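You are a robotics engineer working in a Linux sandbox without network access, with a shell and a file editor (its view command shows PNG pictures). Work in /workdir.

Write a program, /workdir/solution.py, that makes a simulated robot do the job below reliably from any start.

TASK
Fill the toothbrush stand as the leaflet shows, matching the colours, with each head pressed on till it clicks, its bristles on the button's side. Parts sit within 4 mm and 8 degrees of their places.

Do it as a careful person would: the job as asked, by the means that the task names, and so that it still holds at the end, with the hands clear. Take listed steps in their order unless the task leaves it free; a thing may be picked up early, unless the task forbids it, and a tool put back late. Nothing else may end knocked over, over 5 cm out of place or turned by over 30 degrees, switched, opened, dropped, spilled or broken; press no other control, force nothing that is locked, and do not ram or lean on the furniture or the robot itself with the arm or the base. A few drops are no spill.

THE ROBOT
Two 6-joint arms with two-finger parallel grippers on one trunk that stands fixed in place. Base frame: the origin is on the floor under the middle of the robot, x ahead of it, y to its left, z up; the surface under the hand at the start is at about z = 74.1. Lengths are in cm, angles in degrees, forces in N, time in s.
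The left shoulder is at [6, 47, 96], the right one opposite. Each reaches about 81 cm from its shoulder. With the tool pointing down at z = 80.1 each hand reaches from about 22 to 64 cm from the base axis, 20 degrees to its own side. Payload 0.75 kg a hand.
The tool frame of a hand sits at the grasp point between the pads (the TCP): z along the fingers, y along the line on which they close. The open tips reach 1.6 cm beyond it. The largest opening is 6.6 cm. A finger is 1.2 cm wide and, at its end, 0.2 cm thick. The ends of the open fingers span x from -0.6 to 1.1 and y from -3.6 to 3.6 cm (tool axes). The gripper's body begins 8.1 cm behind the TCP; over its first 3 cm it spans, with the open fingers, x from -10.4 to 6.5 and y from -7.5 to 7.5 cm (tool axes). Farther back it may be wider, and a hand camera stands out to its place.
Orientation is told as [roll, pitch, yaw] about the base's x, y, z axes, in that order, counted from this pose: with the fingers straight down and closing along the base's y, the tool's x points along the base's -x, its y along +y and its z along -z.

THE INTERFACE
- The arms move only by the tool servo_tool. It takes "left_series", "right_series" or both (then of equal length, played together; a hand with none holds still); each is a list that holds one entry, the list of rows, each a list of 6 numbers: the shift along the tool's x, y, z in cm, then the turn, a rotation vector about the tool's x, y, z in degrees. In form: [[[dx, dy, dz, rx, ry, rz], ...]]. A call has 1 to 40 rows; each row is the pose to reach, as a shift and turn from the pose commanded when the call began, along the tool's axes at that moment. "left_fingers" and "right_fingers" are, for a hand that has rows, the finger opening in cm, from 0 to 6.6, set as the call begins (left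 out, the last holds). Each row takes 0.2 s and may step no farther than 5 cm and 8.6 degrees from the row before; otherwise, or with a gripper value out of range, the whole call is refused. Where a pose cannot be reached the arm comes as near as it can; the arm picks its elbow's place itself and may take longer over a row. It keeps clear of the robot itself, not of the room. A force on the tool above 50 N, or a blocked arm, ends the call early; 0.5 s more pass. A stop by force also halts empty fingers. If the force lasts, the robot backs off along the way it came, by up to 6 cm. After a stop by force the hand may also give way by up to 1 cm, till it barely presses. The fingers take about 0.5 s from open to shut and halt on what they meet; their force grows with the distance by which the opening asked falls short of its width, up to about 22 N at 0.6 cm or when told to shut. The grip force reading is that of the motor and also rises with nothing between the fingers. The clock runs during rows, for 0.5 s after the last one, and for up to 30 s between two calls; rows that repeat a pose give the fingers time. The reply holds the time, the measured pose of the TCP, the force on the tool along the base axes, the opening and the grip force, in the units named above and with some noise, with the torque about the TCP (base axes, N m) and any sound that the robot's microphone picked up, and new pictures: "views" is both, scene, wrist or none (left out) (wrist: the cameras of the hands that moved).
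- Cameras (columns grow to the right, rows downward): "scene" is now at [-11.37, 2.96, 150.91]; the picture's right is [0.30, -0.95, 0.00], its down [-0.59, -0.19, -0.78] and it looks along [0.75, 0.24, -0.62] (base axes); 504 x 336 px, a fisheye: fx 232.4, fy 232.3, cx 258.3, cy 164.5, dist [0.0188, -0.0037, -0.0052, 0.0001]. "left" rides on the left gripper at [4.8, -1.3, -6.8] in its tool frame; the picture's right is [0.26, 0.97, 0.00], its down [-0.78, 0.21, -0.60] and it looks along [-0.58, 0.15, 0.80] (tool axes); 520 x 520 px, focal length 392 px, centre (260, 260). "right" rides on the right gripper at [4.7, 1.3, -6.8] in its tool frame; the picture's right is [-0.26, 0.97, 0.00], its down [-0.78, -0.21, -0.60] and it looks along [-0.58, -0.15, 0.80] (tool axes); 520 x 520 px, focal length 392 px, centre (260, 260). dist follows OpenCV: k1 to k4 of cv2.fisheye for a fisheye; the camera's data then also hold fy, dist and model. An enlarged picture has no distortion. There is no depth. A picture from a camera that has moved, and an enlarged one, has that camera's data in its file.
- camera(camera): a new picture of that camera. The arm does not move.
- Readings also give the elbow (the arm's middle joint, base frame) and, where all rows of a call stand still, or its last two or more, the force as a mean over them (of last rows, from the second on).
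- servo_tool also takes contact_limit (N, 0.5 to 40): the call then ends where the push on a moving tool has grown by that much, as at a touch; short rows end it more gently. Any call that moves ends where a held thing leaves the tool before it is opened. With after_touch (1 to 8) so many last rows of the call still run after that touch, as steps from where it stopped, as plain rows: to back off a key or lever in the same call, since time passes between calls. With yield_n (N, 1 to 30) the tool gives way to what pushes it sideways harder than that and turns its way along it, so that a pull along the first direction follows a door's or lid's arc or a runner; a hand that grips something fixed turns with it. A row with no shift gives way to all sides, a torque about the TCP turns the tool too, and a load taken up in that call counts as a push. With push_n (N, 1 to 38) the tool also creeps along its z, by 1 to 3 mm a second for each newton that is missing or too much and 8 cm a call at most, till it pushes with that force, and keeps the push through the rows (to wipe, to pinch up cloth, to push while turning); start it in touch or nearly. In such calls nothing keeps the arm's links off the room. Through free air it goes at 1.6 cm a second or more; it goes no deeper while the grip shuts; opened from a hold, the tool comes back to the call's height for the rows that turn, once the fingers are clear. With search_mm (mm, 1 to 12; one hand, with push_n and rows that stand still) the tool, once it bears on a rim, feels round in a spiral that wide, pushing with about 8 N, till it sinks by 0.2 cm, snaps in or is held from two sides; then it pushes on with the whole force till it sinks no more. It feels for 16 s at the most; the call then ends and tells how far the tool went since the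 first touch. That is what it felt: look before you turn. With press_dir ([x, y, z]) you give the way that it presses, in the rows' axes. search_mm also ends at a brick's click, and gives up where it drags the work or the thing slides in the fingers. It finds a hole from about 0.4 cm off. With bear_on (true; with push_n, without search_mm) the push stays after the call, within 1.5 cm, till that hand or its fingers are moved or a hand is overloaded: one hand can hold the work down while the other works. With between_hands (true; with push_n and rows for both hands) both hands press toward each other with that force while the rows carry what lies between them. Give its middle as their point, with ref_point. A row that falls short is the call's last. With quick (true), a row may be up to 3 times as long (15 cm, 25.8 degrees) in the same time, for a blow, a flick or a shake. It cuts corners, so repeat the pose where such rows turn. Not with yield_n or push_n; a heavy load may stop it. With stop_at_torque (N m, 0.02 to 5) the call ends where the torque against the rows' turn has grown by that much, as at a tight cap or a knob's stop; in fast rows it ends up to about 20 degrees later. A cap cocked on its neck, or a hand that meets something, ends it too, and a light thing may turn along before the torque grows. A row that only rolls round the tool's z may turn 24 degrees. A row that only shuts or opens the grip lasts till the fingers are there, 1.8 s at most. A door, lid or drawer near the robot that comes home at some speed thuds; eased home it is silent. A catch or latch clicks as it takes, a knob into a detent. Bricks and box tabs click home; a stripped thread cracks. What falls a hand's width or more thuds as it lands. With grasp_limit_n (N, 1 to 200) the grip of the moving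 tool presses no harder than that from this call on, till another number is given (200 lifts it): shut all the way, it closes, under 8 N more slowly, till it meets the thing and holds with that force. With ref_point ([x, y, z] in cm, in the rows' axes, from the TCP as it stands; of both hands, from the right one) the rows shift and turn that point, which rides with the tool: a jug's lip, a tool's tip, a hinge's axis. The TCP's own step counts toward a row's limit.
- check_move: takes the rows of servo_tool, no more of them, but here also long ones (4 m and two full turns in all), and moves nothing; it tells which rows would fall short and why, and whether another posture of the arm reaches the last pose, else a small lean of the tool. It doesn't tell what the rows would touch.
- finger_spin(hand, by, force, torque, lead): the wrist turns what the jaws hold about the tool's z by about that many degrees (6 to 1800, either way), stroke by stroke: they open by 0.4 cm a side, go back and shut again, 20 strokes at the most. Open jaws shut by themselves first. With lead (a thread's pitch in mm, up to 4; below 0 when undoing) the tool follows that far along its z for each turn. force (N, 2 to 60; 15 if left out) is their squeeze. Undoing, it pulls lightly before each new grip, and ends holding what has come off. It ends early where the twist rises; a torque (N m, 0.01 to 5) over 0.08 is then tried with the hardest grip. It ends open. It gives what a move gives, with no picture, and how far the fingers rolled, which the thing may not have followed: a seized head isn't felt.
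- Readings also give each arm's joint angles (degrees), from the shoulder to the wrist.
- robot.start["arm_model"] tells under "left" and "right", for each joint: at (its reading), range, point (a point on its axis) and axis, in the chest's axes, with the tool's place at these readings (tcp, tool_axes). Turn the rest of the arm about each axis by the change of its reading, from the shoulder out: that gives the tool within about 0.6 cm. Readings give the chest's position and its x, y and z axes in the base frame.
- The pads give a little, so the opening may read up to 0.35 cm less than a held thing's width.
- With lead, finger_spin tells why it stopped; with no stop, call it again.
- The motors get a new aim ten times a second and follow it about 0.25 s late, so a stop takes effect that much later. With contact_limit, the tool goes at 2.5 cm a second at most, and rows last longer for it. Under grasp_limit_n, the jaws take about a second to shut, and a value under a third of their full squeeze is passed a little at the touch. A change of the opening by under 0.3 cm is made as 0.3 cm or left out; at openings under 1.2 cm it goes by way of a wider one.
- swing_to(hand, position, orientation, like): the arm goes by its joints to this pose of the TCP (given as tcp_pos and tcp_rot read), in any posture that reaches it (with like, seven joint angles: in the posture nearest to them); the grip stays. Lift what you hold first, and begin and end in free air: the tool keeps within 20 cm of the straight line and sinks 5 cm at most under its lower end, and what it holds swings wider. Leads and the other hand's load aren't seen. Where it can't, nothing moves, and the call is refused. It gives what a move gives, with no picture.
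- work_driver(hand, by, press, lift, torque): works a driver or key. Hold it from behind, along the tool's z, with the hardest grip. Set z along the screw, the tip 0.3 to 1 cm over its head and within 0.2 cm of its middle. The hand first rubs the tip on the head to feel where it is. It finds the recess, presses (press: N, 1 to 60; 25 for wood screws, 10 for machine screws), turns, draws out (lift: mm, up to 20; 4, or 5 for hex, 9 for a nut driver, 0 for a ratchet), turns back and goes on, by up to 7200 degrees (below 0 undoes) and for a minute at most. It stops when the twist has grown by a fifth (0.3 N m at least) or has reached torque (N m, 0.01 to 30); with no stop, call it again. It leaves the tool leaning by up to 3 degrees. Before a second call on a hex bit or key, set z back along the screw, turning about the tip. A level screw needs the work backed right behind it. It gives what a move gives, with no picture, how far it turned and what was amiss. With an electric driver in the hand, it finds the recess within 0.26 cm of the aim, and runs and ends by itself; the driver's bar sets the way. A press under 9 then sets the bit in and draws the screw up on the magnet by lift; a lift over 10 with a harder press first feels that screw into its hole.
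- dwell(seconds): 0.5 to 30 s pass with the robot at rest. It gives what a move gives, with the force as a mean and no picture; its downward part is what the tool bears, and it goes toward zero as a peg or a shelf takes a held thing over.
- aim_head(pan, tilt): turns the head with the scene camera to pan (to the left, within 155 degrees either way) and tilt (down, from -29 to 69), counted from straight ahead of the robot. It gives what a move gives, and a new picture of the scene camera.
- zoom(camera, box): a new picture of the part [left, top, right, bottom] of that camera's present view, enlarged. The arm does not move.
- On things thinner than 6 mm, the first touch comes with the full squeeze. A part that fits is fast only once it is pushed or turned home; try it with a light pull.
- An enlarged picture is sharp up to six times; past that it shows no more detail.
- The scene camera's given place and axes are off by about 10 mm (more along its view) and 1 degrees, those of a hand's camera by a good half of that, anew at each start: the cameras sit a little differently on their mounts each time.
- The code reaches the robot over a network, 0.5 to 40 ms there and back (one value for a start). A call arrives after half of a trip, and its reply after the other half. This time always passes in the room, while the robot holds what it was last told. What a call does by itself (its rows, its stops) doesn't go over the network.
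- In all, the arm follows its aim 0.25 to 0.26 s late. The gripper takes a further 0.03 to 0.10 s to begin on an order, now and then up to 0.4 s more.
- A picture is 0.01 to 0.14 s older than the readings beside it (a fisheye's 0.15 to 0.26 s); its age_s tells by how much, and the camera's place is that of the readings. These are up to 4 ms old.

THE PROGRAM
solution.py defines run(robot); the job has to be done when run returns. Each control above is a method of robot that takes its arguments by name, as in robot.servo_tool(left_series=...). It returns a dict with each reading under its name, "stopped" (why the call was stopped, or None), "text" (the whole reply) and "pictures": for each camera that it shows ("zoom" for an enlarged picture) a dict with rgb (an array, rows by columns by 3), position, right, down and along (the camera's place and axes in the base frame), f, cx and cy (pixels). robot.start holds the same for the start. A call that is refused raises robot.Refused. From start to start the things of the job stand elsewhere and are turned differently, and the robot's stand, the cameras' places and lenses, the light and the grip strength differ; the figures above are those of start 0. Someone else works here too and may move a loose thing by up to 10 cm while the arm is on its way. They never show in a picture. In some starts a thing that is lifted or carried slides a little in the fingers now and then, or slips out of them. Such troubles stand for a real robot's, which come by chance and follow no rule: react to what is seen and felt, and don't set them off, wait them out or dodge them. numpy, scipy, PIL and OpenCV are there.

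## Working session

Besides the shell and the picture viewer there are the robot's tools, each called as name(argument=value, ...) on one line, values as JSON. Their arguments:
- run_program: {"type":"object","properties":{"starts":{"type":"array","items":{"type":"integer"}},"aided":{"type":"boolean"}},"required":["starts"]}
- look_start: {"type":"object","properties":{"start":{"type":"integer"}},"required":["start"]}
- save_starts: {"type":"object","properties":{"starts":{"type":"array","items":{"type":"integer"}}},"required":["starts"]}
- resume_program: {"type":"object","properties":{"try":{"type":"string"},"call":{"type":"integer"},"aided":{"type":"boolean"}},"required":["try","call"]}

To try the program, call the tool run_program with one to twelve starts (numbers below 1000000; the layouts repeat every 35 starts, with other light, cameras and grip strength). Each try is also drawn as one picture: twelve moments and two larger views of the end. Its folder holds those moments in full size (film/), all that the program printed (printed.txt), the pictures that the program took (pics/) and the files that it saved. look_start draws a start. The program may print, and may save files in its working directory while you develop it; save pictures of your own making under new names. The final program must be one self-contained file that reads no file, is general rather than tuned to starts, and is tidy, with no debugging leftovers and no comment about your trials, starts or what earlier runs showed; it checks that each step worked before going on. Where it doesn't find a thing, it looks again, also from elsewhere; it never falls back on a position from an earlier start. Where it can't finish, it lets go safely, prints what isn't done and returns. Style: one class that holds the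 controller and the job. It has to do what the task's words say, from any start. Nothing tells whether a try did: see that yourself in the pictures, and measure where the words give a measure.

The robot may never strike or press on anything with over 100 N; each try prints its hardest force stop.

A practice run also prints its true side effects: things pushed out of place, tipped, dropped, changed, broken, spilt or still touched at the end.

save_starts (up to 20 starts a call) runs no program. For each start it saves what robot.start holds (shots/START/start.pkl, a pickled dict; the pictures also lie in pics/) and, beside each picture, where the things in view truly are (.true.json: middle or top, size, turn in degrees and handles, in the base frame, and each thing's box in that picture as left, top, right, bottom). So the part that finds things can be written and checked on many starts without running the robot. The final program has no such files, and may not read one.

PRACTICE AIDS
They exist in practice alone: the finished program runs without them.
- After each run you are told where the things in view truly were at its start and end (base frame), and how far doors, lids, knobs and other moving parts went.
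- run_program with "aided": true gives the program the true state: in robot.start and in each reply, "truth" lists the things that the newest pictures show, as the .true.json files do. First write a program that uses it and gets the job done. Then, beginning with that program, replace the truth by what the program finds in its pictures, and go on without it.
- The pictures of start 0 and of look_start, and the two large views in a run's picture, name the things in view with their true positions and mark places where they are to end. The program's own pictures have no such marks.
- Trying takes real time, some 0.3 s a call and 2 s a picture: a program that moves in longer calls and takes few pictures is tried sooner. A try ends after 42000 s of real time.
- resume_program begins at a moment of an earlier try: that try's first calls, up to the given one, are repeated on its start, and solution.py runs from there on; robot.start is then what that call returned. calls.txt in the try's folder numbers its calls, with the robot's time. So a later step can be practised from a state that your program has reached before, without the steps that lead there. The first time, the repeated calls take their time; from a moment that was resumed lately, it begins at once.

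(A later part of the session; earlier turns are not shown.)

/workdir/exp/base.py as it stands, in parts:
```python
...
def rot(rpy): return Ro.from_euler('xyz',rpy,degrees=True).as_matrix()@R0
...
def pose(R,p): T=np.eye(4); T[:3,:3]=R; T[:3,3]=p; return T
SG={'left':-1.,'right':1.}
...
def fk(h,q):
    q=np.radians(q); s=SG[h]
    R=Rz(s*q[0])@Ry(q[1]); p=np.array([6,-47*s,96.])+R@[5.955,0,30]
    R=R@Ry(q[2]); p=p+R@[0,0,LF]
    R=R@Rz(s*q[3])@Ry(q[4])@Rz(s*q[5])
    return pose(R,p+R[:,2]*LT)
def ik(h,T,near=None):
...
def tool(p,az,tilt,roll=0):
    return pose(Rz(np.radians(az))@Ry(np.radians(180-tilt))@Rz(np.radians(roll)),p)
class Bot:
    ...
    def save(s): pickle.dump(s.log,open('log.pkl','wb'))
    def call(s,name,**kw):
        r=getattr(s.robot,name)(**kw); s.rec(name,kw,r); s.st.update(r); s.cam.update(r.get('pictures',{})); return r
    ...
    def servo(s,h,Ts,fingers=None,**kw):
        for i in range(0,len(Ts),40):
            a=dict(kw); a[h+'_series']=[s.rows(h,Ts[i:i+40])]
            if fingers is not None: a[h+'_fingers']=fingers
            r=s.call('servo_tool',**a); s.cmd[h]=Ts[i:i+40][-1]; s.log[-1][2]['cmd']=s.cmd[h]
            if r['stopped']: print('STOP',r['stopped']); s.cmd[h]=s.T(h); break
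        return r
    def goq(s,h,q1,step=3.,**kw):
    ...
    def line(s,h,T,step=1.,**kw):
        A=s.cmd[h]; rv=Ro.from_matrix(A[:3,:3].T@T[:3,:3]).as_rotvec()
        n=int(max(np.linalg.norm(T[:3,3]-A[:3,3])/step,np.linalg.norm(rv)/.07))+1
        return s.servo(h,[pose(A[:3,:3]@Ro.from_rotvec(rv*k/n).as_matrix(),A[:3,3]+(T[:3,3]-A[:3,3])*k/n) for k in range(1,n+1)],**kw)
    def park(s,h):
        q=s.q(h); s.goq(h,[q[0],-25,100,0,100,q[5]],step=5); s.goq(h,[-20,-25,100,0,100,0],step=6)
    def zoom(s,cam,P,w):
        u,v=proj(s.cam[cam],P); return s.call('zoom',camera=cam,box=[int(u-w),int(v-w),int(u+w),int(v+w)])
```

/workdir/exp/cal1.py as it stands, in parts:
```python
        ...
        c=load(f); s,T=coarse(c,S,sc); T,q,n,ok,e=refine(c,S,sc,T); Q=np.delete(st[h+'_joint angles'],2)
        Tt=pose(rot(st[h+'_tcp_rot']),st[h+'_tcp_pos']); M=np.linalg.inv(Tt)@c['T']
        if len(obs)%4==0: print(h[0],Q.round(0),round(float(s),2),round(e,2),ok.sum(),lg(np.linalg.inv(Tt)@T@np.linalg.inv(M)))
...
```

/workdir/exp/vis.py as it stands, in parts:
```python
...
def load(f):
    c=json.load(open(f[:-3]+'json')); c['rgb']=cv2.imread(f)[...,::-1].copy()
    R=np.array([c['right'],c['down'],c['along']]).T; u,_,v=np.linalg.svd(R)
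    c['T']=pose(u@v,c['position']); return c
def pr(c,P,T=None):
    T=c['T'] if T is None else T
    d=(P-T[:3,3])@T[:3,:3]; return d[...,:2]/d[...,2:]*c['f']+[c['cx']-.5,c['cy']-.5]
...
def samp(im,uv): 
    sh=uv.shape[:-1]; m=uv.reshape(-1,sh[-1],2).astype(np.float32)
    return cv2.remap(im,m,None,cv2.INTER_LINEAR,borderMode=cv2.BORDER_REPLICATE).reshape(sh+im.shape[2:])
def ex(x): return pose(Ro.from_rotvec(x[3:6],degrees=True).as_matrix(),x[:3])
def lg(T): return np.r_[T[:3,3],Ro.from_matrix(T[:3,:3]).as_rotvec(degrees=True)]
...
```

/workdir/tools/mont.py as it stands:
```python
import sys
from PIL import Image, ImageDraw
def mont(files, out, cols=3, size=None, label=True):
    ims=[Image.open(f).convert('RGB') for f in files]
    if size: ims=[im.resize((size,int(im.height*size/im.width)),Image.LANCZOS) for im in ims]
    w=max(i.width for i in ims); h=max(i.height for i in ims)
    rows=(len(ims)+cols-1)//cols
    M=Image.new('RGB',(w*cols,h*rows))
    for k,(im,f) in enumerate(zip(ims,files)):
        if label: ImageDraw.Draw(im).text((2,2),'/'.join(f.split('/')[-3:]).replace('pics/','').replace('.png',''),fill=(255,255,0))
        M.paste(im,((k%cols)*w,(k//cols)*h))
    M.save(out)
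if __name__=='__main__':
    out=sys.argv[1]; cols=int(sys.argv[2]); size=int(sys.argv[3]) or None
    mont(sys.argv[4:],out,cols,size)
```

run_program(starts=[0], aided=true)

```text
start 0: the program ran to its end; ended at 142 s after 119 calls; force stops 0; side effects: none; picture: runs/007_start0/film.png
truly, at the start (base frame, cm): blue toothbrush handle middle [44.9, -21.7, 82.4], turned -96.0 degrees; brush head cover middle [35.4, 33.7, 79.8], turned 146.0 degrees; pink toothbrush handle middle [48.6, 16.0, 82.4], turned -96.0 degrees; pink marker ring middle [34.8, -16.2, 75.4], turned 46.0 degrees; brush head cover middle [55.3, -22.9, 78.9], turned -6.0 degrees; green toothbrush handle middle [45.4, -16.6, 82.4], turned -96.0 degrees; brush head cover middle [59.1, 22.6, 78.9], turned -144.0 degrees; yellow toothbrush handle middle [49.2, 21.1, 82.4], turned -96.0 degrees; brush head cover middle [24.4, -13.4, 78.9], turned -162.0 degrees; mint toothpaste tube middle [33.8, 39.2, 80.5], turned -11.0 degrees; dental floss dispenser middle [27.4, -33.7, 77.4], turned 51.0 degrees; sand timer middle [59.4, 36.9, 78.1], turned 92.0 degrees; tooth mug middle [40.2, -38.0, 78.3], turned -31.0 degrees; new brush head middle [34.9, 17.4, 78.4], turned -96.0 degrees; new brush head middle [35.5, 22.5, 78.4], turned -96.0 degrees; new brush head middle [31.7, -15.2, 78.4], turned -96.0 degrees
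truly, at the end (base frame, cm): blue toothbrush handle middle [44.9, -21.7, 82.4], turned -96.0 degrees; blue marker ring middle [31.1, 17.5, 75.0], turned -87.0 degrees; brush head cover middle [35.4, 33.7, 79.8], turned 146.0 degrees; pink toothbrush handle middle [48.6, 16.0, 82.4], turned -96.0 degrees; brush head cover middle [55.3, -22.9, 78.9], turned -6.0 degrees; green toothbrush handle middle [45.4, -16.6, 82.4], turned -96.0 degrees; brush head cover middle [59.1, 22.6, 78.9], turned -144.0 degrees; yellow toothbrush handle middle [49.2, 21.1, 82.4], turned -96.0 degrees; brush head cover middle [24.4, -13.4, 78.9], turned -162.0 degrees; mint toothpaste tube middle [33.8, 39.2, 80.5], turned -11.0 degrees; dental floss dispenser middle [27.4, -33.7, 77.4], turned 51.0 degrees; sand timer middle [59.4, 36.9, 78.1], turned 92.0 degrees; tooth mug middle [40.2, -38.0, 78.3], turned -31.0 degrees; new brush head middle [34.9, 17.4, 78.4], turned -96.0 degrees; new brush head middle [35.5, 22.5, 78.4], turned -96.0 degrees; new brush head middle [31.7, -15.2, 78.4], turned -96.0 degrees
-60 is not a number from 0 to 520
```

```bash
cd /workdir; python3 tools/mont.py /tmp/m.png 4 420 $(ls runs/007_start0/pics/*_zoom.png | head -12)
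python3 - <<'EOF'
import pickle,numpy as np,sys
sys.path.insert(0,'exp')
from base import *
np.set_printoptions(precision=2,suppress=True,linewidth=200)
L=pickle.load(open(f'runs/007_start0/log.pkl','rb'))[-68:]
for j in range(4):
    P=np.array([l[2]['left_tcp_pos'] for l in L[17*j:17*j+17]]); C=np.array([l[2]['cmd'][:3,3] for l in L[17*j:17*j+17]]); u=C[-1]-C[0]; n=np.linalg.norm(u); u/=n
    print(round(n/16,3),(P-P[0])@u, np.delete(L[17*j+16][2]['left_joint angles'],2)-ik('left',L[17*j+16][2]['cmd']))
EOF
```

```text
0.038 [0.   0.   0.   0.   0.   0.1  0.1  0.21 0.21 0.24 0.28 0.31 0.37 0.38 0.48 0.48 0.58] [ 0.02  0.19 -0.03 -0.75  0.03  0.75]
0.038 [0.   0.06 0.06 0.1  0.14 0.14 0.19 0.24 0.27 0.27 0.27 0.35 0.35 0.46 0.46 0.46 0.54] [ 0.02 -0.35 -0.03 -0.35  0.03  0.05]
0.033 [0.   0.01 0.01 0.15 0.2  0.2  0.3  0.3  0.3  0.3  0.3  0.3  0.48 0.48 0.48 0.48 0.48] [ 0.02 -0.15 -0.37 -0.45  0.03  0.05]
0.014 [0.   0.02 0.02 0.02 0.02 0.06 0.06 0.06 0.06 0.39 0.33 0.33 0.33 0.33 0.33 0.37 0.38] [ 0.02 -0.15 -0.27 -0.15  0.29 -0.15]
```

View /tmp/m.png

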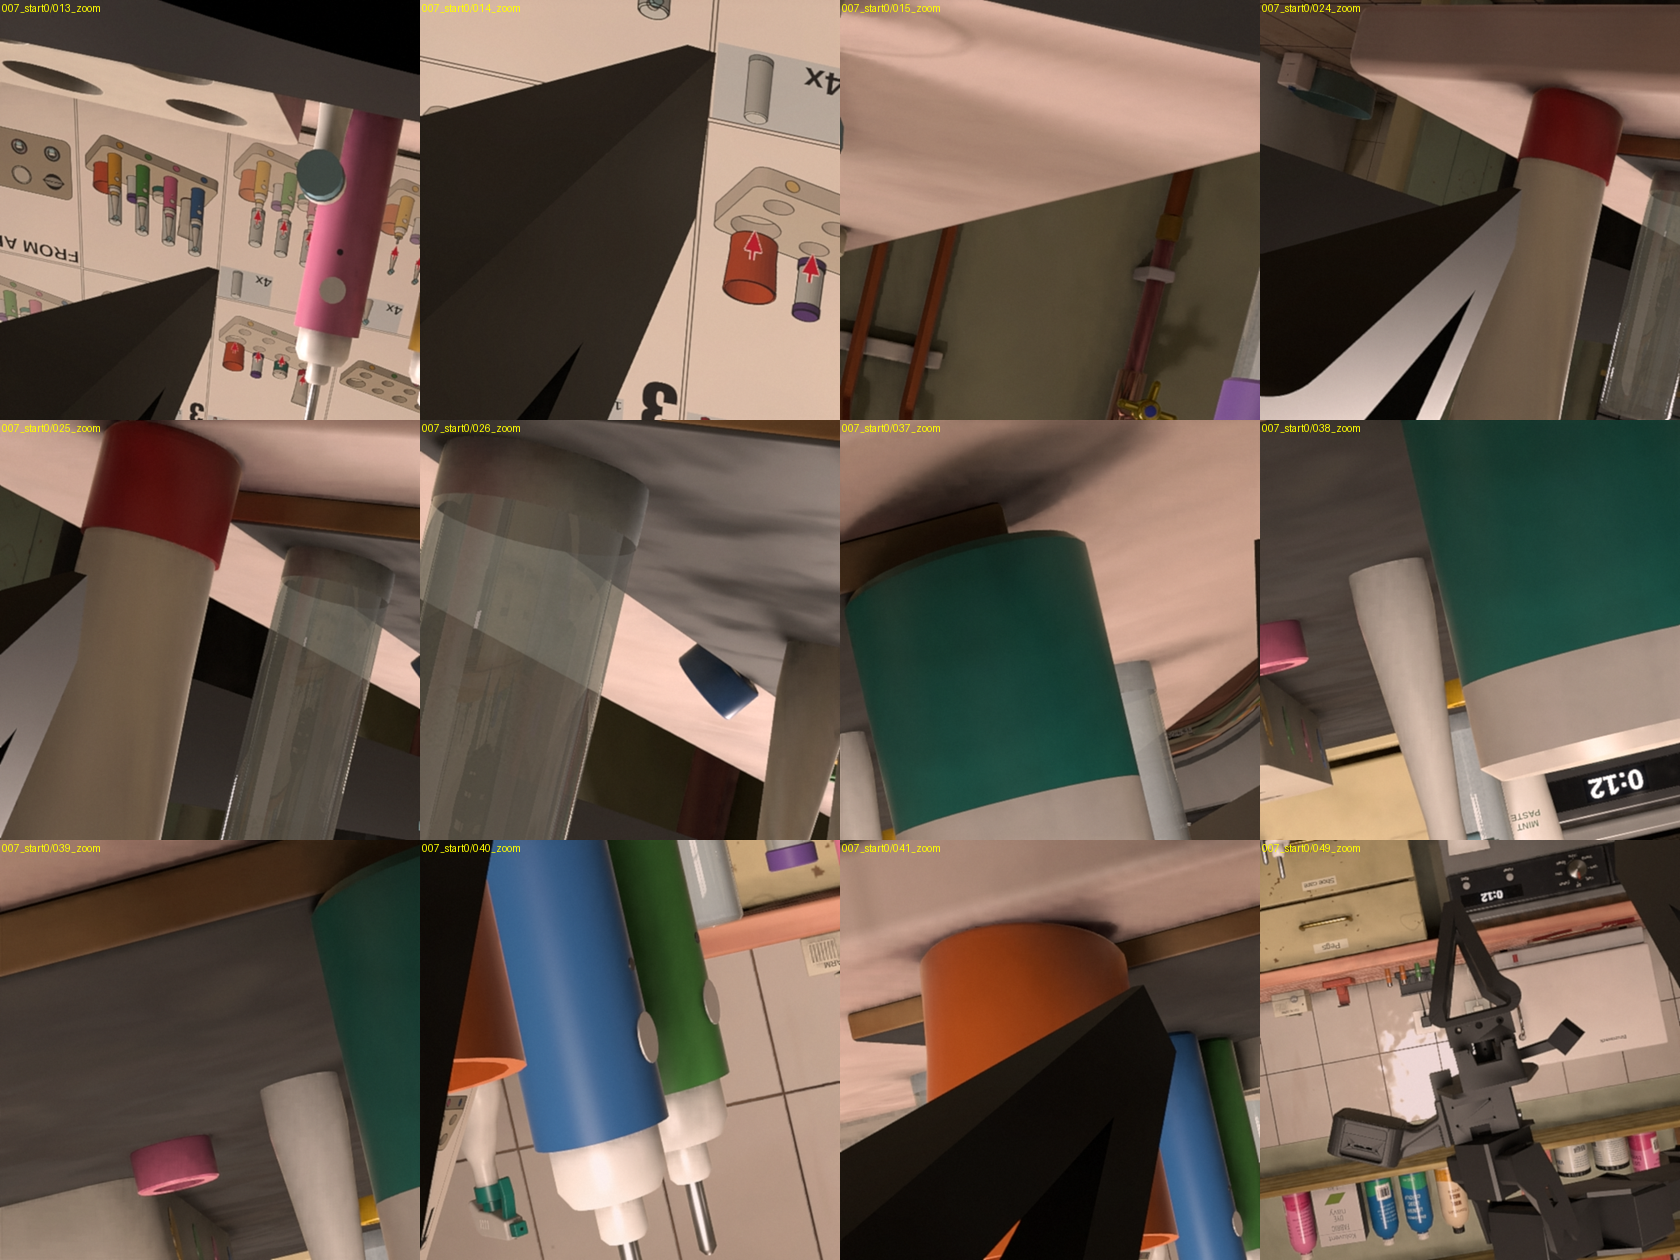

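```bash
cd /workdir; cat > /tmp/t.py <<'EOF'
import sys; sys.path.insert(0,'exp')
from vis import *
L=pickle.load(open(f'runs/007_start0/log.pkl','rb'))
def qq(d,h):
    q=np.delete(d[h+'_joint angles'],2); T=pose(rot(d[h+'_tcp_rot']),d[h+'_tcp_pos'])
    return least_squares(lambda x:np.r_[(x-q)/.03,lg(np.linalg.inv(T)@fk(h,x))/[.003,.003,.003,.03,.03,.03]],q).x
for l in L[-36:]:
    d=l[2]; print(d['time_s'],qq(d,'left'),qq(d,'left')-ik('left',d['cmd']),d['left_tcp_pos'])
for l in L:
    if l[0]=='servo_tool' and ('short' in l[2]['text']): print([t for t in l[2]['text'].split('\n') if 'short' in t])
off={'left':np.array([1.25,.32,.02,-4.41,-.9,-.94]),'right':np.array([1.18,.24,-.46,-1.8,-1.88,1.57])}
mt={'left':[-.66,-.7,-.84,.26,-.19,-.03],'right':[-.32,.26,-.41,.03,-.15,0]}
fs=sorted(glob.glob('runs/007_start0/pics/*zoom.png'))[-6:]; sts=[l[2] for l in L if l[0]=='dwell'][-3:]
out=[]
for k in range(3):
    c=load(fs[2*k]); st=sts[k]; qr=qq(st,'right')
    c['T']=fk('right',qr+off['right'])@np.linalg.inv(fk('right',qr))@c['T']@ex(mt['right']); G=fk('left',qq(st,'left')+off['left'])
    a,z=np.meshgrid(np.arange(-12,10,.04),np.arange(-22,3,.04)); P=np.stack([a,0*a,z] if k==0 else [0*a,a,z],-1)
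    print(np.linalg.inv(G)@c['T'][:,3])
    im=samp(c['rgb'],pr(c,P@G[:3,:3].T+G[:3,3])); im=(255*(im/255.)**.6).astype(np.uint8)
    for t in range(-12,10,2): cv2.line(im,((t+12)*25,0),((t+12)*25,625),(0,255,0) if t else (255,0,0)); cv2.putText(im,str(t),((t+12)*25+2,620),0,.4,(0,0,255))
    for t in range(-22,3,2): cv2.line(im,(0,(t+22)*25),(550,(t+22)*25),(0,255,0) if t else (255,0,0)); cv2.putText(im,str(t),(2,(t+22)*25-2),0,.4,(0,0,255))
    out.append(im)
cv2.imwrite('/tmp/m.png',np.hstack(out)[...,::-1])
EOF
python3 /tmp/t.py
```

```text
115.9 [49.08 20.5  92.41 -1.3  34.81  1.62] [-0.   -0.41 -0.02 -0.35  0.03  0.07] [41.82, 6.07, 93.45]
116.6 [49.1  20.61 92.38 -1.29 34.76  1.63] [ 0.02 -0.34 -0.04 -0.34 -0.01  0.08] [41.82, 6.04, 93.37]
118.1 [49.08 20.8  94.54 -1.28 34.91  1.62] [ 0.   -0.15 -0.38 -0.34  0.13  0.07] [41.07, 6.93, 91.75]
118.8 [49.09 20.8  94.55 -1.28 34.91  1.63] [ 0.01 -0.15 -0.41 -0.33  0.13  0.07] [41.06, 6.93, 91.74]
119.5 [49.09 20.8  94.55 -1.28 34.91  1.63] [ 0.01 -0.15 -0.45 -0.33  0.13  0.07] [41.06, 6.93, 91.74]
120.2 [49.11 20.78 94.75 -1.32 34.88  1.61] [ 0.03 -0.17 -0.3  -0.37  0.11  0.05] [40.99, 6.99, 91.64]
120.9 [49.11 20.77 94.81 -1.32 34.88  1.6 ] [ 0.02 -0.17 -0.27 -0.37  0.11  0.05] [40.97, 7.02, 91.6]
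121.6 [49.11 20.77 94.81 -1.32 34.88  1.6 ] [ 0.02 -0.17 -0.31 -0.37  0.11  0.05] [40.97, 7.02, 91.6]
122.3 [49.08 20.83 94.91 -1.32 34.79  1.6 ] [-0.   -0.12 -0.25 -0.38  0.02  0.05] [40.97, 7.06, 91.5]
123.0 [49.08 20.83 94.91 -1.32 34.79  1.6 ] [-0.   -0.12 -0.29 -0.38  0.02  0.05] [40.97, 7.06, 91.5]
123.7 [49.08 20.83 94.91 -1.32 34.79  1.6 ] [-0.   -0.12 -0.33 -0.38  0.02  0.05] [40.97, 7.06, 91.5]
124.4 [49.08 20.83 94.91 -1.32 34.79  1.6 ] [-0.   -0.12 -0.37 -0.38  0.02  0.05] [40.97, 7.06, 91.5]
125.1 [49.08 20.83 94.91 -1.32 34.79  1.6 ] [-0.   -0.12 -0.41 -0.38  0.02  0.05] [40.97, 7.06, 91.5]
125.8 [49.08 20.83 94.91 -1.32 34.79  1.6 ] [-0.   -0.12 -0.45 -0.38  0.02  0.05] [40.97, 7.06, 91.5]
126.5 [49.09 20.78 95.18 -1.37 34.78  1.66] [ 0.01 -0.16 -0.22 -0.42  0.    0.11] [40.88, 7.16, 91.37]
127.2 [49.09 20.78 95.18 -1.37 34.78  1.66] [ 0.01 -0.16 -0.26 -0.42  0.    0.11] [40.88, 7.16, 91.37]
127.9 [49.09 20.78 95.18 -1.37 34.78  1.66] [ 0.01 -0.16 -0.3  -0.42  0.    0.11] [40.88, 7.16, 91.37]
128.6 [49.09 20.78 95.18 -1.37 34.78  1.66] [ 0.01 -0.16 -0.34 -0.42  0.    0.11] [40.88, 7.16, 91.37]
129.3 [49.09 20.78 95.18 -1.37 34.78  1.66] [ 0.01 -0.16 -0.38 -0.42  0.    0.11] [40.88, 7.16, 91.37]
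130.8 [49.11 20.76 95.35 -1.08 37.12  1.5 ] [ 0.03 -0.18 -0.22 -0.13 -0.15 -0.05] [40.3, 7.73, 90.9]
131.6 [49.12 20.77 95.34 -1.05 37.18  1.44] [ 0.04 -0.18 -0.23 -0.1  -0.14 -0.11] [40.28, 7.73, 90.89]
132.2 [49.12 20.77 95.34 -1.05 37.18  1.44] [ 0.04 -0.18 -0.23 -0.1  -0.18 -0.11] [40.28, 7.73, 90.89]
132.9 [49.12 20.78 95.32 -1.05 37.21  1.44] [ 0.04 -0.17 -0.25 -0.1  -0.18 -0.11] [40.28, 7.73, 90.89]
133.7 [49.12 20.78 95.32 -1.05 37.21  1.44] [ 0.04 -0.17 -0.25 -0.1  -0.22 -0.11] [40.28, 7.73, 90.89]
134.4 [49.07 20.81 95.38 -1.   37.16  1.4 ] [-0.01 -0.13 -0.19 -0.06 -0.32 -0.15] [40.3, 7.77, 90.83]
135.1 [49.07 20.81 95.38 -1.   37.16  1.4 ] [-0.01 -0.13 -0.19 -0.06 -0.36 -0.15] [40.3, 7.77, 90.83]
135.8 [49.07 20.81 95.38 -1.   37.16  1.4 ] [-0.01 -0.13 -0.19 -0.06 -0.4  -0.15] [40.3, 7.77, 90.83]
136.5 [49.07 20.81 95.38 -1.   37.16  1.4 ] [-0.01 -0.13 -0.19 -0.06 -0.44 -0.15] [40.3, 7.77, 90.83]
137.2 [49.09 20.82 95.3  -1.08 38.25  1.44] [ 0.01 -0.13 -0.26 -0.13  0.62 -0.11] [40.1, 8.0, 90.7]
137.9 [49.1  20.81 95.32 -1.08 38.06  1.44] [ 0.01 -0.14 -0.24 -0.13  0.39 -0.11] [40.13, 7.96, 90.73]
138.6 [49.1  20.81 95.32 -1.08 38.06  1.44] [ 0.01 -0.14 -0.24 -0.13  0.35 -0.11] [40.13, 7.96, 90.73]
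139.3 [49.1  20.81 95.32 -1.08 38.06  1.44] [ 0.01 -0.14 -0.24 -0.13  0.31 -0.11] [40.13, 7.96, 90.73]
140.0 [49.1  20.81 95.32 -1.08 38.06  1.44] [ 0.01 -0.14 -0.24 -0.13  0.27 -0.11] [40.13, 7.96, 90.73]
140.7 [49.1  20.81 95.32 -1.08 38.06  1.44] [ 0.01 -0.14 -0.24 -0.13  0.23 -0.11] [40.13, 7.96, 90.73]
141.4 [49.09 20.81 95.31 -1.08 38.2   1.44] [ 0.01 -0.13 -0.25 -0.13  0.32 -0.11] [40.11, 7.99, 90.71]
142.1 [49.08 20.81 95.32 -1.08 38.2   1.43] [ 0.   -0.14 -0.24 -0.14  0.29 -0.12] [40.11, 8.0, 90.71]
[ -1.01 -40.85  -6.16   1.  ]
[-40.68   0.6   -6.18   1.  ]
[-40.7    0.58  -6.27   1.  ]
```

View /tmp/m.png

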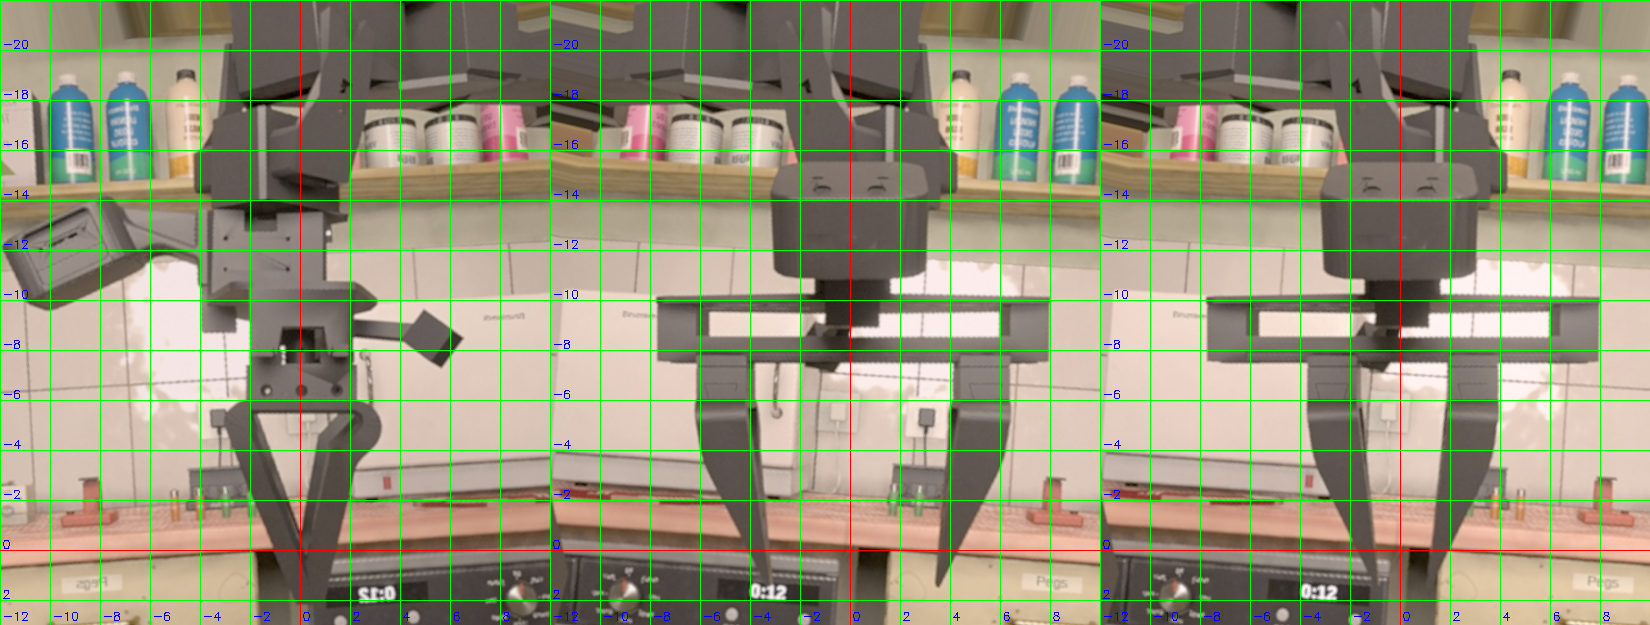

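```bash
cd /workdir
cat >> exp/vis.py <<'EOF'
def qq(d,h):
    q=np.delete(d[h+'_joint angles'],2); T=pose(rot(d[h+'_tcp_rot']),d[h+'_tcp_pos'])
    return least_squares(lambda x:np.r_[(x-q)/.03,lg(np.linalg.inv(T)@fk(h,x))/[.003,.003,.003,.03,.03,.03]],q).x
def plot(series,W=1500,H=170,title=''):
    im=np.full((H,W,3),255,np.uint8); a=min(np.min(s) for s in series); b=max(np.max(s) for s in series)+1e-9
    if a<0<b: y=int(H-6-(0-a)/(b-a)*(H-12)); cv2.line(im,(0,y),(W,y),(200,200,200))
    for s,col in zip(series,[(255,0,0),(0,0,255),(0,150,0),(0,0,0)]):
        p=np.c_[np.linspace(50,W-5,len(s)),H-6-(np.array(s)-a)/(b-a)*(H-12)].astype(np.int32); cv2.polylines(im,[p],False,col)
    cv2.putText(im,'%.2f %s'%(b,title),(0,12),0,.4,(0,0,0)); cv2.putText(im,'%.2f'%a,(0,H-3),0,.4,(0,0,0)); im[-1]=0
    return im
EOF
cat exp/base.py > solution.py; cat >> solution.py <<'EOF'
def run(robot):
    b=Bot(robot); rng=np.random.default_rng(0)
    for h in SG: b.park(h)
    h='left'; q=ik(h,tool([44,8,98],-45,35)); b.goq(h,q)
    for k in range(15): b.servo(h,[fk(h,q)])
    for j in (0,1,2,4):
        for sg in (1,-1):
            for k in range(40): q[j]+=.07*sg; b.servo(h,[fk(h,q)])
    for k in range(15): b.servo(h,[fk(h,q)]*5)
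    b.save()
EOF
```

```text
(no output)
```

run_program(starts=[0])

```text
start 0: the program ran to its end; ended at 274 s after 355 calls; force stops 0; side effects: none; picture: runs/008_start0/film.png
truly, at the start (base frame, cm): blue toothbrush handle middle [44.9, -21.7, 82.4], turned -96.0 degrees; brush head cover middle [35.4, 33.7, 79.8], turned 146.0 degrees; pink toothbrush handle middle [48.6, 16.0, 82.4], turned -96.0 degrees; pink marker ring middle [34.8, -16.2, 75.4], turned 46.0 degrees; brush head cover middle [55.3, -22.9, 78.9], turned -6.0 degrees; green toothbrush handle middle [45.4, -16.6, 82.4], turned -96.0 degrees; brush head cover middle [59.1, 22.6, 78.9], turned -144.0 degrees; yellow toothbrush handle middle [49.2, 21.1, 82.4], turned -96.0 degrees; brush head cover middle [24.4, -13.4, 78.9], turned -162.0 degrees; mint toothpaste tube middle [33.8, 39.2, 80.5], turned -11.0 degrees; dental floss dispenser middle [27.4, -33.7, 77.4], turned 51.0 degrees; sand timer middle [59.4, 36.9, 78.1], turned 92.0 degrees; tooth mug middle [40.2, -38.0, 78.3], turned -31.0 degrees; new brush head middle [34.9, 17.4, 78.4], turned -96.0 degrees; new brush head middle [35.5, 22.5, 78.4], turned -96.0 degrees; new brush head middle [31.7, -15.2, 78.4], turned -96.0 degrees
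truly, at the end (base frame, cm): blue toothbrush handle middle [44.9, -21.7, 82.4], turned -96.0 degrees; brush head cover middle [35.4, 33.7, 79.8], turned 146.0 degrees; pink toothbrush handle middle [48.6, 16.0, 82.4], turned -96.0 degrees; brush head cover middle [55.3, -22.9, 78.9], turned -6.0 degrees; green toothbrush handle middle [45.4, -16.6, 82.4], turned -96.0 degrees; brush head cover middle [59.1, 22.6, 78.9], turned -144.0 degrees; yellow toothbrush handle middle [49.2, 21.1, 82.4], turned -96.0 degrees; brush head cover middle [24.4, -13.4, 78.9], turned -162.0 degrees; mint toothpaste tube middle [33.8, 39.2, 80.5], turned -11.0 degrees; dental floss dispenser middle [27.4, -33.7, 77.4], turned 51.0 degrees; sand timer middle [59.4, 36.9, 78.1], turned 92.0 degrees; tooth mug middle [40.2, -38.0, 78.3], turned -31.0 degrees; new brush head middle [34.9, 17.4, 78.4], turned -96.0 degrees; new brush head middle [35.5, 22.5, 78.4], turned -96.0 degrees; new brush head middle [31.7, -15.2, 78.4], turned -96.0 degrees; new brush head middle [31.2, -20.3, 78.4], turned -96.0 degrees
```

```bash
cd /workdir; cat > /tmp/t.py <<'EOF'
import sys; sys.path.insert(0,'exp')
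from vis import *
L=pickle.load(open(f'runs/008_start0/log.pkl','rb'))[-351:]
Q=np.array([qq(l[2],'left') for l in L]); C=np.array([ik('left',l[2]['cmd']) for l in L])
F=np.array([np.r_[l[2]['left_force'],l[2]['left_wrist_torque']] for l in L])
def jac(h,q):
    T=fk(h,q); return np.array([np.r_[(fk(h,q+e)[:3,3]-T[:3,3])/100,Ro.from_matrix(fk(h,q+e)[:3,:3]@T[:3,:3].T).as_rotvec()]/np.radians(1e-3) for e in np.eye(6)*1e-3]).T
tau=np.array([jac('left',q).T@f for q,f in zip(Q,F)])
K=[np.polyfit(np.radians(Q-C)[:,j],tau[:,j],1) for j in range(6)]; print(np.array(K).T)
cv2.imwrite('/tmp/m.png',np.vstack([plot([C[:,j]-C[0,j],Q[:,j]-C[0,j],np.degrees(tau[:,j]/K[j][0])],title=f'J{j+1}') for j in range(6)]))
EOF
python3 /tmp/t.py
```

```text
[[ 8.35 32.87 92.61 -2.07 10.93  1.88]
 [-0.    0.03  0.18 -0.   -0.04  0.  ]]
```

View /tmp/m.png

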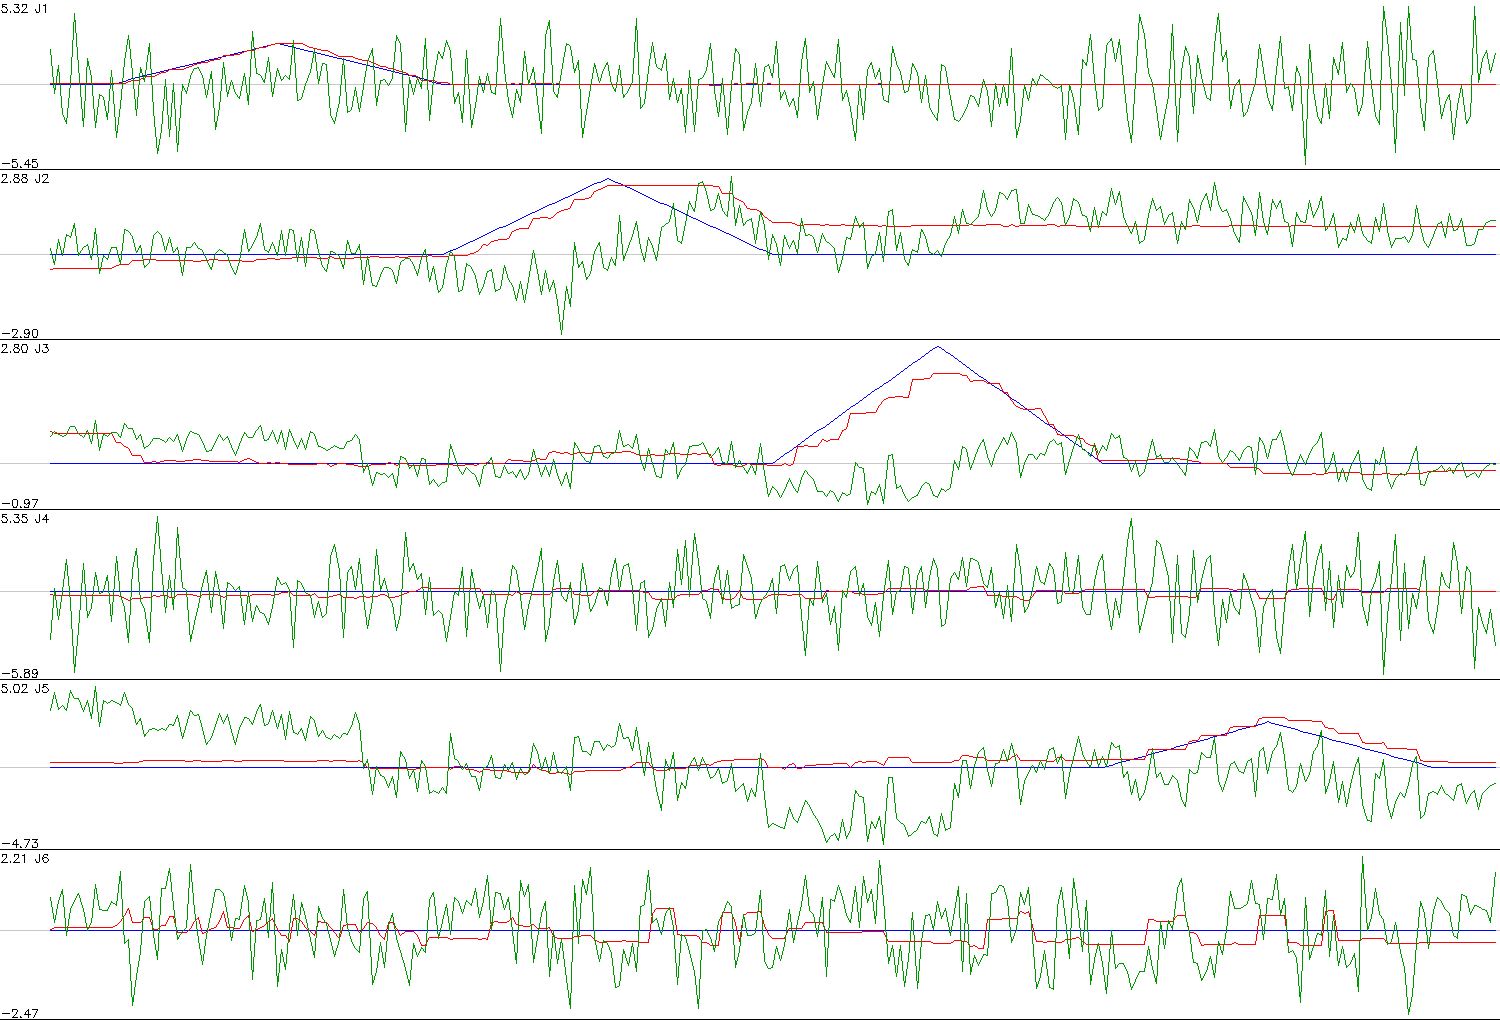

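```bash
cd /workdir; cat > /tmp/t.py <<'EOF'
import sys; sys.path.insert(0,'exp')
from vis import *
out=[]
for s in (0,6):
    L=pickle.load(open(f'runs/006_start{s}/log.pkl','rb'))[-73:]
    Q=np.array([qq(l[2],'left') for l in L]); C=np.array([ik('left',l[2]['cmd']) for l in L])
    out.append(np.vstack([plot([C[:,j]-C[0,j],Q[:,j]-C[0,j],Q[:,j]-C[:,j]],W=750,H=150,title=f'J{j+1}') for j in range(6)]))
cv2.imwrite('/tmp/m.png',np.hstack(out))
for s in (0,6):
    L=pickle.load(open(f'runs/006_start{s}/log.pkl','rb'))
    for h in SG:
        rows=[]; prev=None
        for i,l in enumerate(L):
            if l[0]=='camera' and l[1]['camera']==h:
                q=qq(L[i-1][2],h); q0=qq(L[i-2][2],h); c=ik(h,L[i-2][2]['cmd'])
                if prev is not None: rows.append((np.where(np.abs(c-prev)>3,np.sign(c-prev),0),q-c,q-q0))
                prev=c
        D,E,M=map(np.array,zip(*rows))
        for sg in (1,-1): print(s,h,sg,np.array([E[D[:,j]==sg,j].mean() for j in range(6)]),np.array([E[D[:,j]==sg,j].std() for j in range(6)]))
        print('  moved in dwell',np.abs(M).mean(0))
EOF
python3 /tmp/t.py
```

```text
0 left 1 [-0.03 -0.14 -0.23 -0.26  0.04 -0.05] [0.13 0.42 0.19 0.24 0.3  0.33]
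0 left -1 [-0.    0.86  0.16 -0.28  0.24  0.06] [0.08 0.31 0.64 0.29 0.15 0.22]
  moved in dwell [0.01 0.05 0.12 0.09 0.08 0.07]
0 right 1 [-0.09 -0.34 -0.22 -0.07 -0.   -0.25] [0.07 0.41 0.23 0.28 0.44 0.11]
0 right -1 [0.05 0.79 0.05 0.04 0.26 0.34] [0.14 0.26 0.77 0.34 0.21 0.38]
  moved in dwell [0.02 0.06 0.12 0.06 0.1  0.06]
6 left 1 [-0.02  0.28 -0.44 -0.54  0.36 -0.09] [0.08 0.45 0.21 0.11 0.43 0.18]
6 left -1 [ 0.13  1.19 -0.4  -0.37  0.36  0.35] [0.11 0.33 0.85 0.15 0.24 0.2 ]
  moved in dwell [0.01 0.06 0.11 0.08 0.08 0.07]
6 right 1 [ 0.   -0.74 -0.13 -0.07 -0.44 -0.02] [0.11 0.17 0.2  0.31 0.26 0.25]
6 right -1 [ 0.02  0.9   0.91 -0.03  0.18 -0.  ] [0.09 0.25 0.3  0.31 0.22 0.29]
  moved in dwell [0.01 0.04 0.08 0.08 0.06 0.08]
```

View /tmp/m.png

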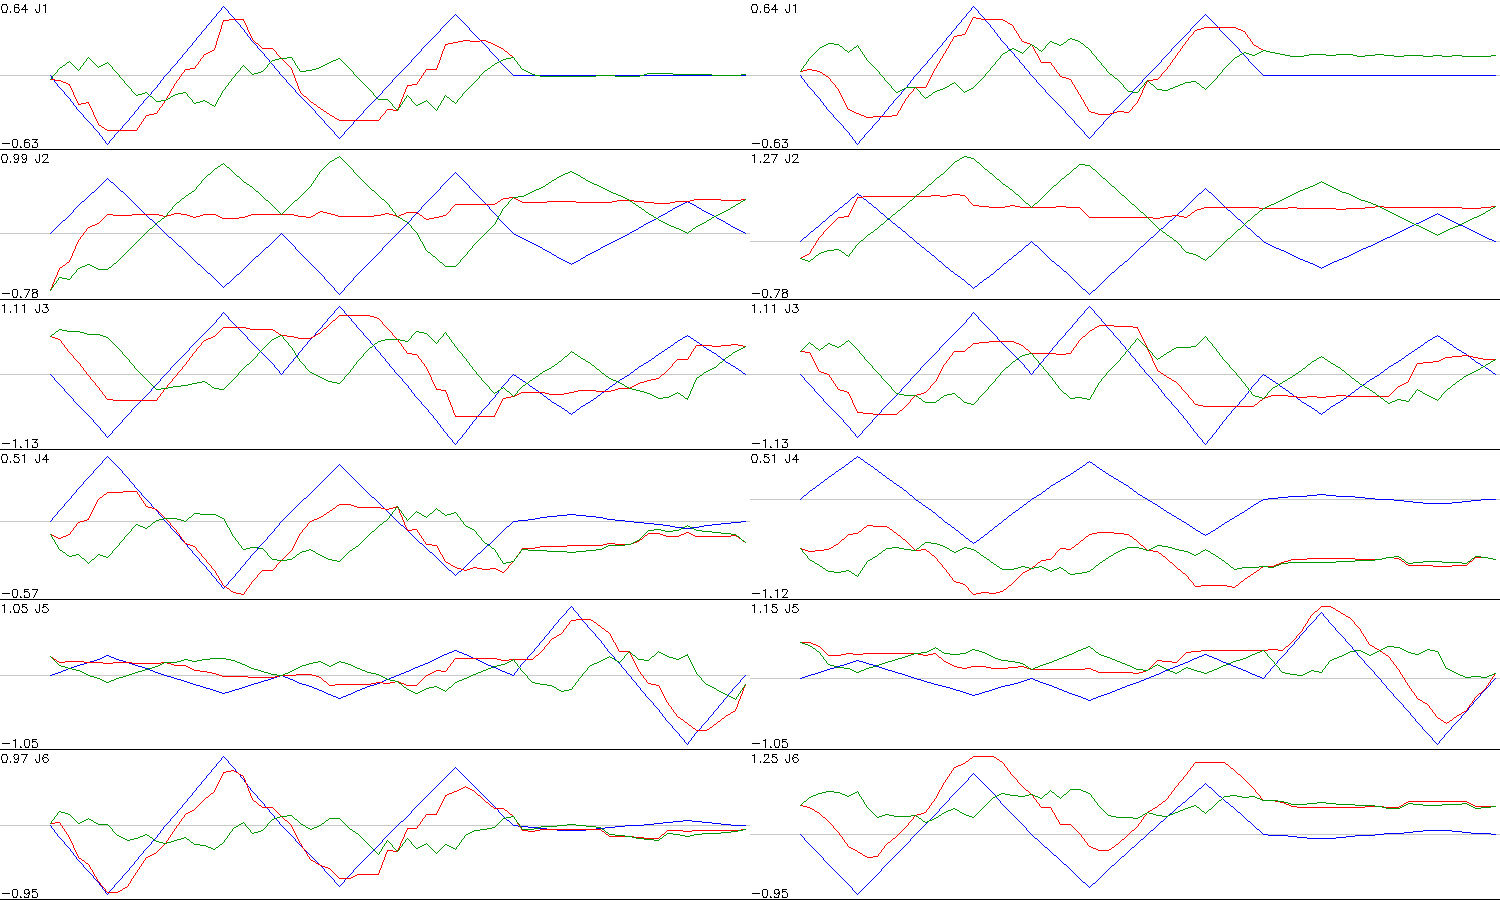

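```bash
cd /workdir; cat > /tmp/t.py <<'EOF'
import sys; sys.path.insert(0,'exp')
from vis import *
L=pickle.load(open(f'runs/008_start0/log.pkl','rb'))[-351:]
Q=np.array([qq(l[2],'left') for l in L]); C=np.array([ik('left',l[2]['cmd']) for l in L])
Rs=Ro.from_matrix([l[2]['cmd'][:3,:3] for l in L]); P=np.array([l[2]['cmd'][:3,3] for l in L])
res=[]
for gi,G in enumerate(Ro.create_group('O')):
  for name,f in (('q2',lambda R:Ro.from_quat(R.as_quat().round(2))),('e0',lambda R:Ro.from_euler('xyz',R.as_euler('xyz',True).round(0),True)),('er2',lambda R:Ro.from_euler('xyz',R.as_euler('xyz').round(2))),('rv2',lambda R:Ro.from_rotvec(R.as_rotvec().round(2))),('m2',lambda R:Ro.from_matrix(R.as_matrix().round(2)))):
    M=(f(Rs*G)*G.inv()).as_matrix(); A=np.array([ik('left',pose(m,p)) for m,p in zip(M,P)])
    res.append((np.corrcoef((A-C)[:,3],(Q-C)[:,3])[0,1]+np.corrcoef((A-C)[:,5],(Q-C)[:,5])[0,1],name,G.as_rotvec(True).round()))
for r in sorted(res,key=lambda r:-r[0])[:6]: print(r)
EOF
python3 /tmp/t.py 2>&1 | tail -6
```

```text
(np.float64(0.48959311559310553), 'er2', array([  0., 127., 127.]))
(np.float64(0.48891322120982056), 'er2', array([  0., 180.,   0.]))
(np.float64(0.4881978570241955), 'er2', array([  -0.,  127., -127.]))
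(np.float64(0.4648619082077824), 'er2', array([ 69., -69., -69.]))
(np.float64(0.4621492787085473), 'er2', array([ 127., -127.,   -0.]))
(np.float64(0.46085538352436894), 'er2', array([  0.,   0., -90.]))
```

```bash
cd /workdir
cat > exp/c0.py <<'EOF'
OFF={'left':np.array([1.25,.32,.02,-4.41,-.9,-.94]),'right':np.array([1.18,.24,-.46,-1.8,-1.88,1.57])}
MT={'left':[-.66,-.7,-.84,.26,-.19,-.03],'right':[-.32,.26,-.41,.03,-.15,0]}
def ex(x): return pose(Ro.from_rotvec(x[3:6],degrees=True).as_matrix(),x[:3])
def truecam(b,h,c):
    K=pose(np.array([c['right'],c['down'],c['along']]).T,c['position']); q=ik(h,b.T(h),b.q(h))
    return fk(h,q+OFF[h])@np.linalg.inv(b.T(h))@K@ex(MT[h])
def nom(h,T): return fk(h,ik(h,T)-OFF[h])
SH=[]
def zoomat(b,h,P,size):
    c=b.cam[h]; K=truecam(b,h,c); d=(np.array(P)-K[:3,3])@K[:3,:3]; w=min(259,max(44,size/2/d[2]*c['f'])); u,v=np.clip(d[:2]/d[2]*c['f']+260,w,520-w)
    b.call('zoom',camera=h,box=[u-w,v-w,u+w,v+w]); SH.append((K,np.array(P),size))
def settle(b,h,T):
    N=nom(h,T); C=N.copy()
    for k in range(4):
        U=C.copy(); U[2,3]+=3; b.servo(h,[U,U]+[pose(C[:3,:3],C[:3,3]+[0,0,z]) for z in (2,1,.5,.2,0,0)])
        e=N[:3,3]-b.T(h)[:3,3]; C=C.copy(); C[:3,3]+=e; print(e.round(2))
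EOF
cat exp/base.py exp/c0.py > solution.py; cat >> solution.py <<'EOF'
def run(robot):
    b=Bot(robot)
    for h in SG: b.park(h)
    def shots(h,T,items):
        T=nom(h,T); up=T.copy(); up[2,3]=100
        b.goq(h,ik(h,up),step=5); b.line(h,T); b.call('dwell',seconds=1); b.call('camera',camera=h)
        for P,size in items: zoomat(b,h,P,size)
        b.line(h,up)
    shots('left',tool([37,14,87],0,54),[([48.6,16,82.4],17),([48.6,16,87.3],6.5)])
    shots('left',tool([44,38,81],0,54),[([59.4,36.9,78.1],10)])
    shots('left',tool([24,24,80],0,54),[([35.5,22.5,78.4],8),([35.4,33.7,79.8],11)])
    shots('left',tool([21,37,82],0,54),[([33.8,39.2,80.5],14),([35.4,33.7,79.8],11)])
    shots('left',tool([36,52,82],-100,54),[([33.8,39.2,80.5],14)])
    b.goq('left',[-20,-25,100,0,100,0],step=5)
    shots('right',tool([31.5,-28,83],80,50),[([31.2,-20.3,78.4],8)])
    shots('right',tool([22,-43,81],45,54),[([27.4,-33.7,77.4],6.5),([40.2,-38,78.3],11)])
    shots('right',tool([33,6,82],50,-15),[([32.9,11.9,75.4],3),([30.9,7.7,75.4],3)]) if ik('right',tool([33,6,100],50,-15)) is not None else 0
    b.goq('right',ik('right',tool([30,-12,100],90,54)),step=5)
    h='left'
    for P,gz,op in (([35.5,22.5,74.9],3,3.),([35.4,33.7,74.9],7,4.5)):
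        T=tool(np.array(P)+[0,0,gz],0,25); U=T.copy(); U[2,3]=100; b.goq(h,ik(h,U),step=5,fingers=op); V=T.copy(); V[2,3]+=3; b.line(h,nom(h,V)); settle(b,h,T)
        r=b.servo(h,[b.cmd[h]]*3,fingers=0); print(r['left_width'],r['left_gripper_force']); b.line(h,U)
        b.call('camera',camera=h)
        b.goq(h,ik(h,tool([30,8+gz,99],-90,115)),step=3); b.call('dwell',seconds=1); b.call('camera',camera='right')
        G=fk(h,b.q(h)+OFF[h]); zoomat(b,'right',(G@np.linalg.inv(T)@np.r_[P,1])[:3],op+1)
        b.goq(h,ik(h,U),step=3); b.line(h,nom(h,V)); V[2,3]-=2.8; b.line(h,nom(h,V),step=.4); b.servo(h,[b.cmd[h]]*3,fingers=op); b.line(h,U)
    b.save(); pickle.dump(SH,open('sh.pkl','wb'))
EOF
cat > /tmp/t.py <<'EOF'
import sys; sys.path.insert(0,'exp')
from vis import *
d='runs/009_start0'; SH=pickle.load(open(d+'/sh.pkl','rb')); out=[]
for k,((K,P,size),f) in enumerate(zip(SH,sorted(glob.glob(d+'/pics/*zoom.png')))):
    c=load(f); c['T']=K; N=560
    if k>=len(SH)-2: out.append(cv2.resize(c['rgb'],(N,N))); print(f,c['f'],(P-K[:3,3])@K[:3,2]); continue
    v=P-K[:3,3]; r=np.cross(v,[0,0,1]); r/=np.linalg.norm(r); t=(np.arange(N)-N/2)/N*size
    im=samp(c['rgb'],pr(c,P+t[None,:,None]*r-t[:,None,None]*[0,0,1])); im=(255*(im/255.)**.8).astype(np.uint8); o=im.copy()
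    for a in range(-9,10):
        x=int(round(N/2+a/size*N)); cv2.line(o,(x,0),(x,N),(0,255,0)); z=np.floor(P[2])+a; y=int(round(N/2-(z-P[2])/size*N)); cv2.line(o,(0,y),(N,y),(0,255,0)); cv2.putText(im,str(int(z)),(2,y-2),0,.4,(255,255,0))
    out.append(cv2.addWeighted(im,.75,o,.25,0))
while len(out)%3: out.append(out[0]*0)
M=np.vstack([np.hstack(out[i:i+3]) for i in range(0,len(out),3)])[...,::-1]
cv2.imwrite('/tmp/m.png',M[:1120]); cv2.imwrite('/tmp/m2.png',M[1120:])
EOF
```

```text
(no output)
```

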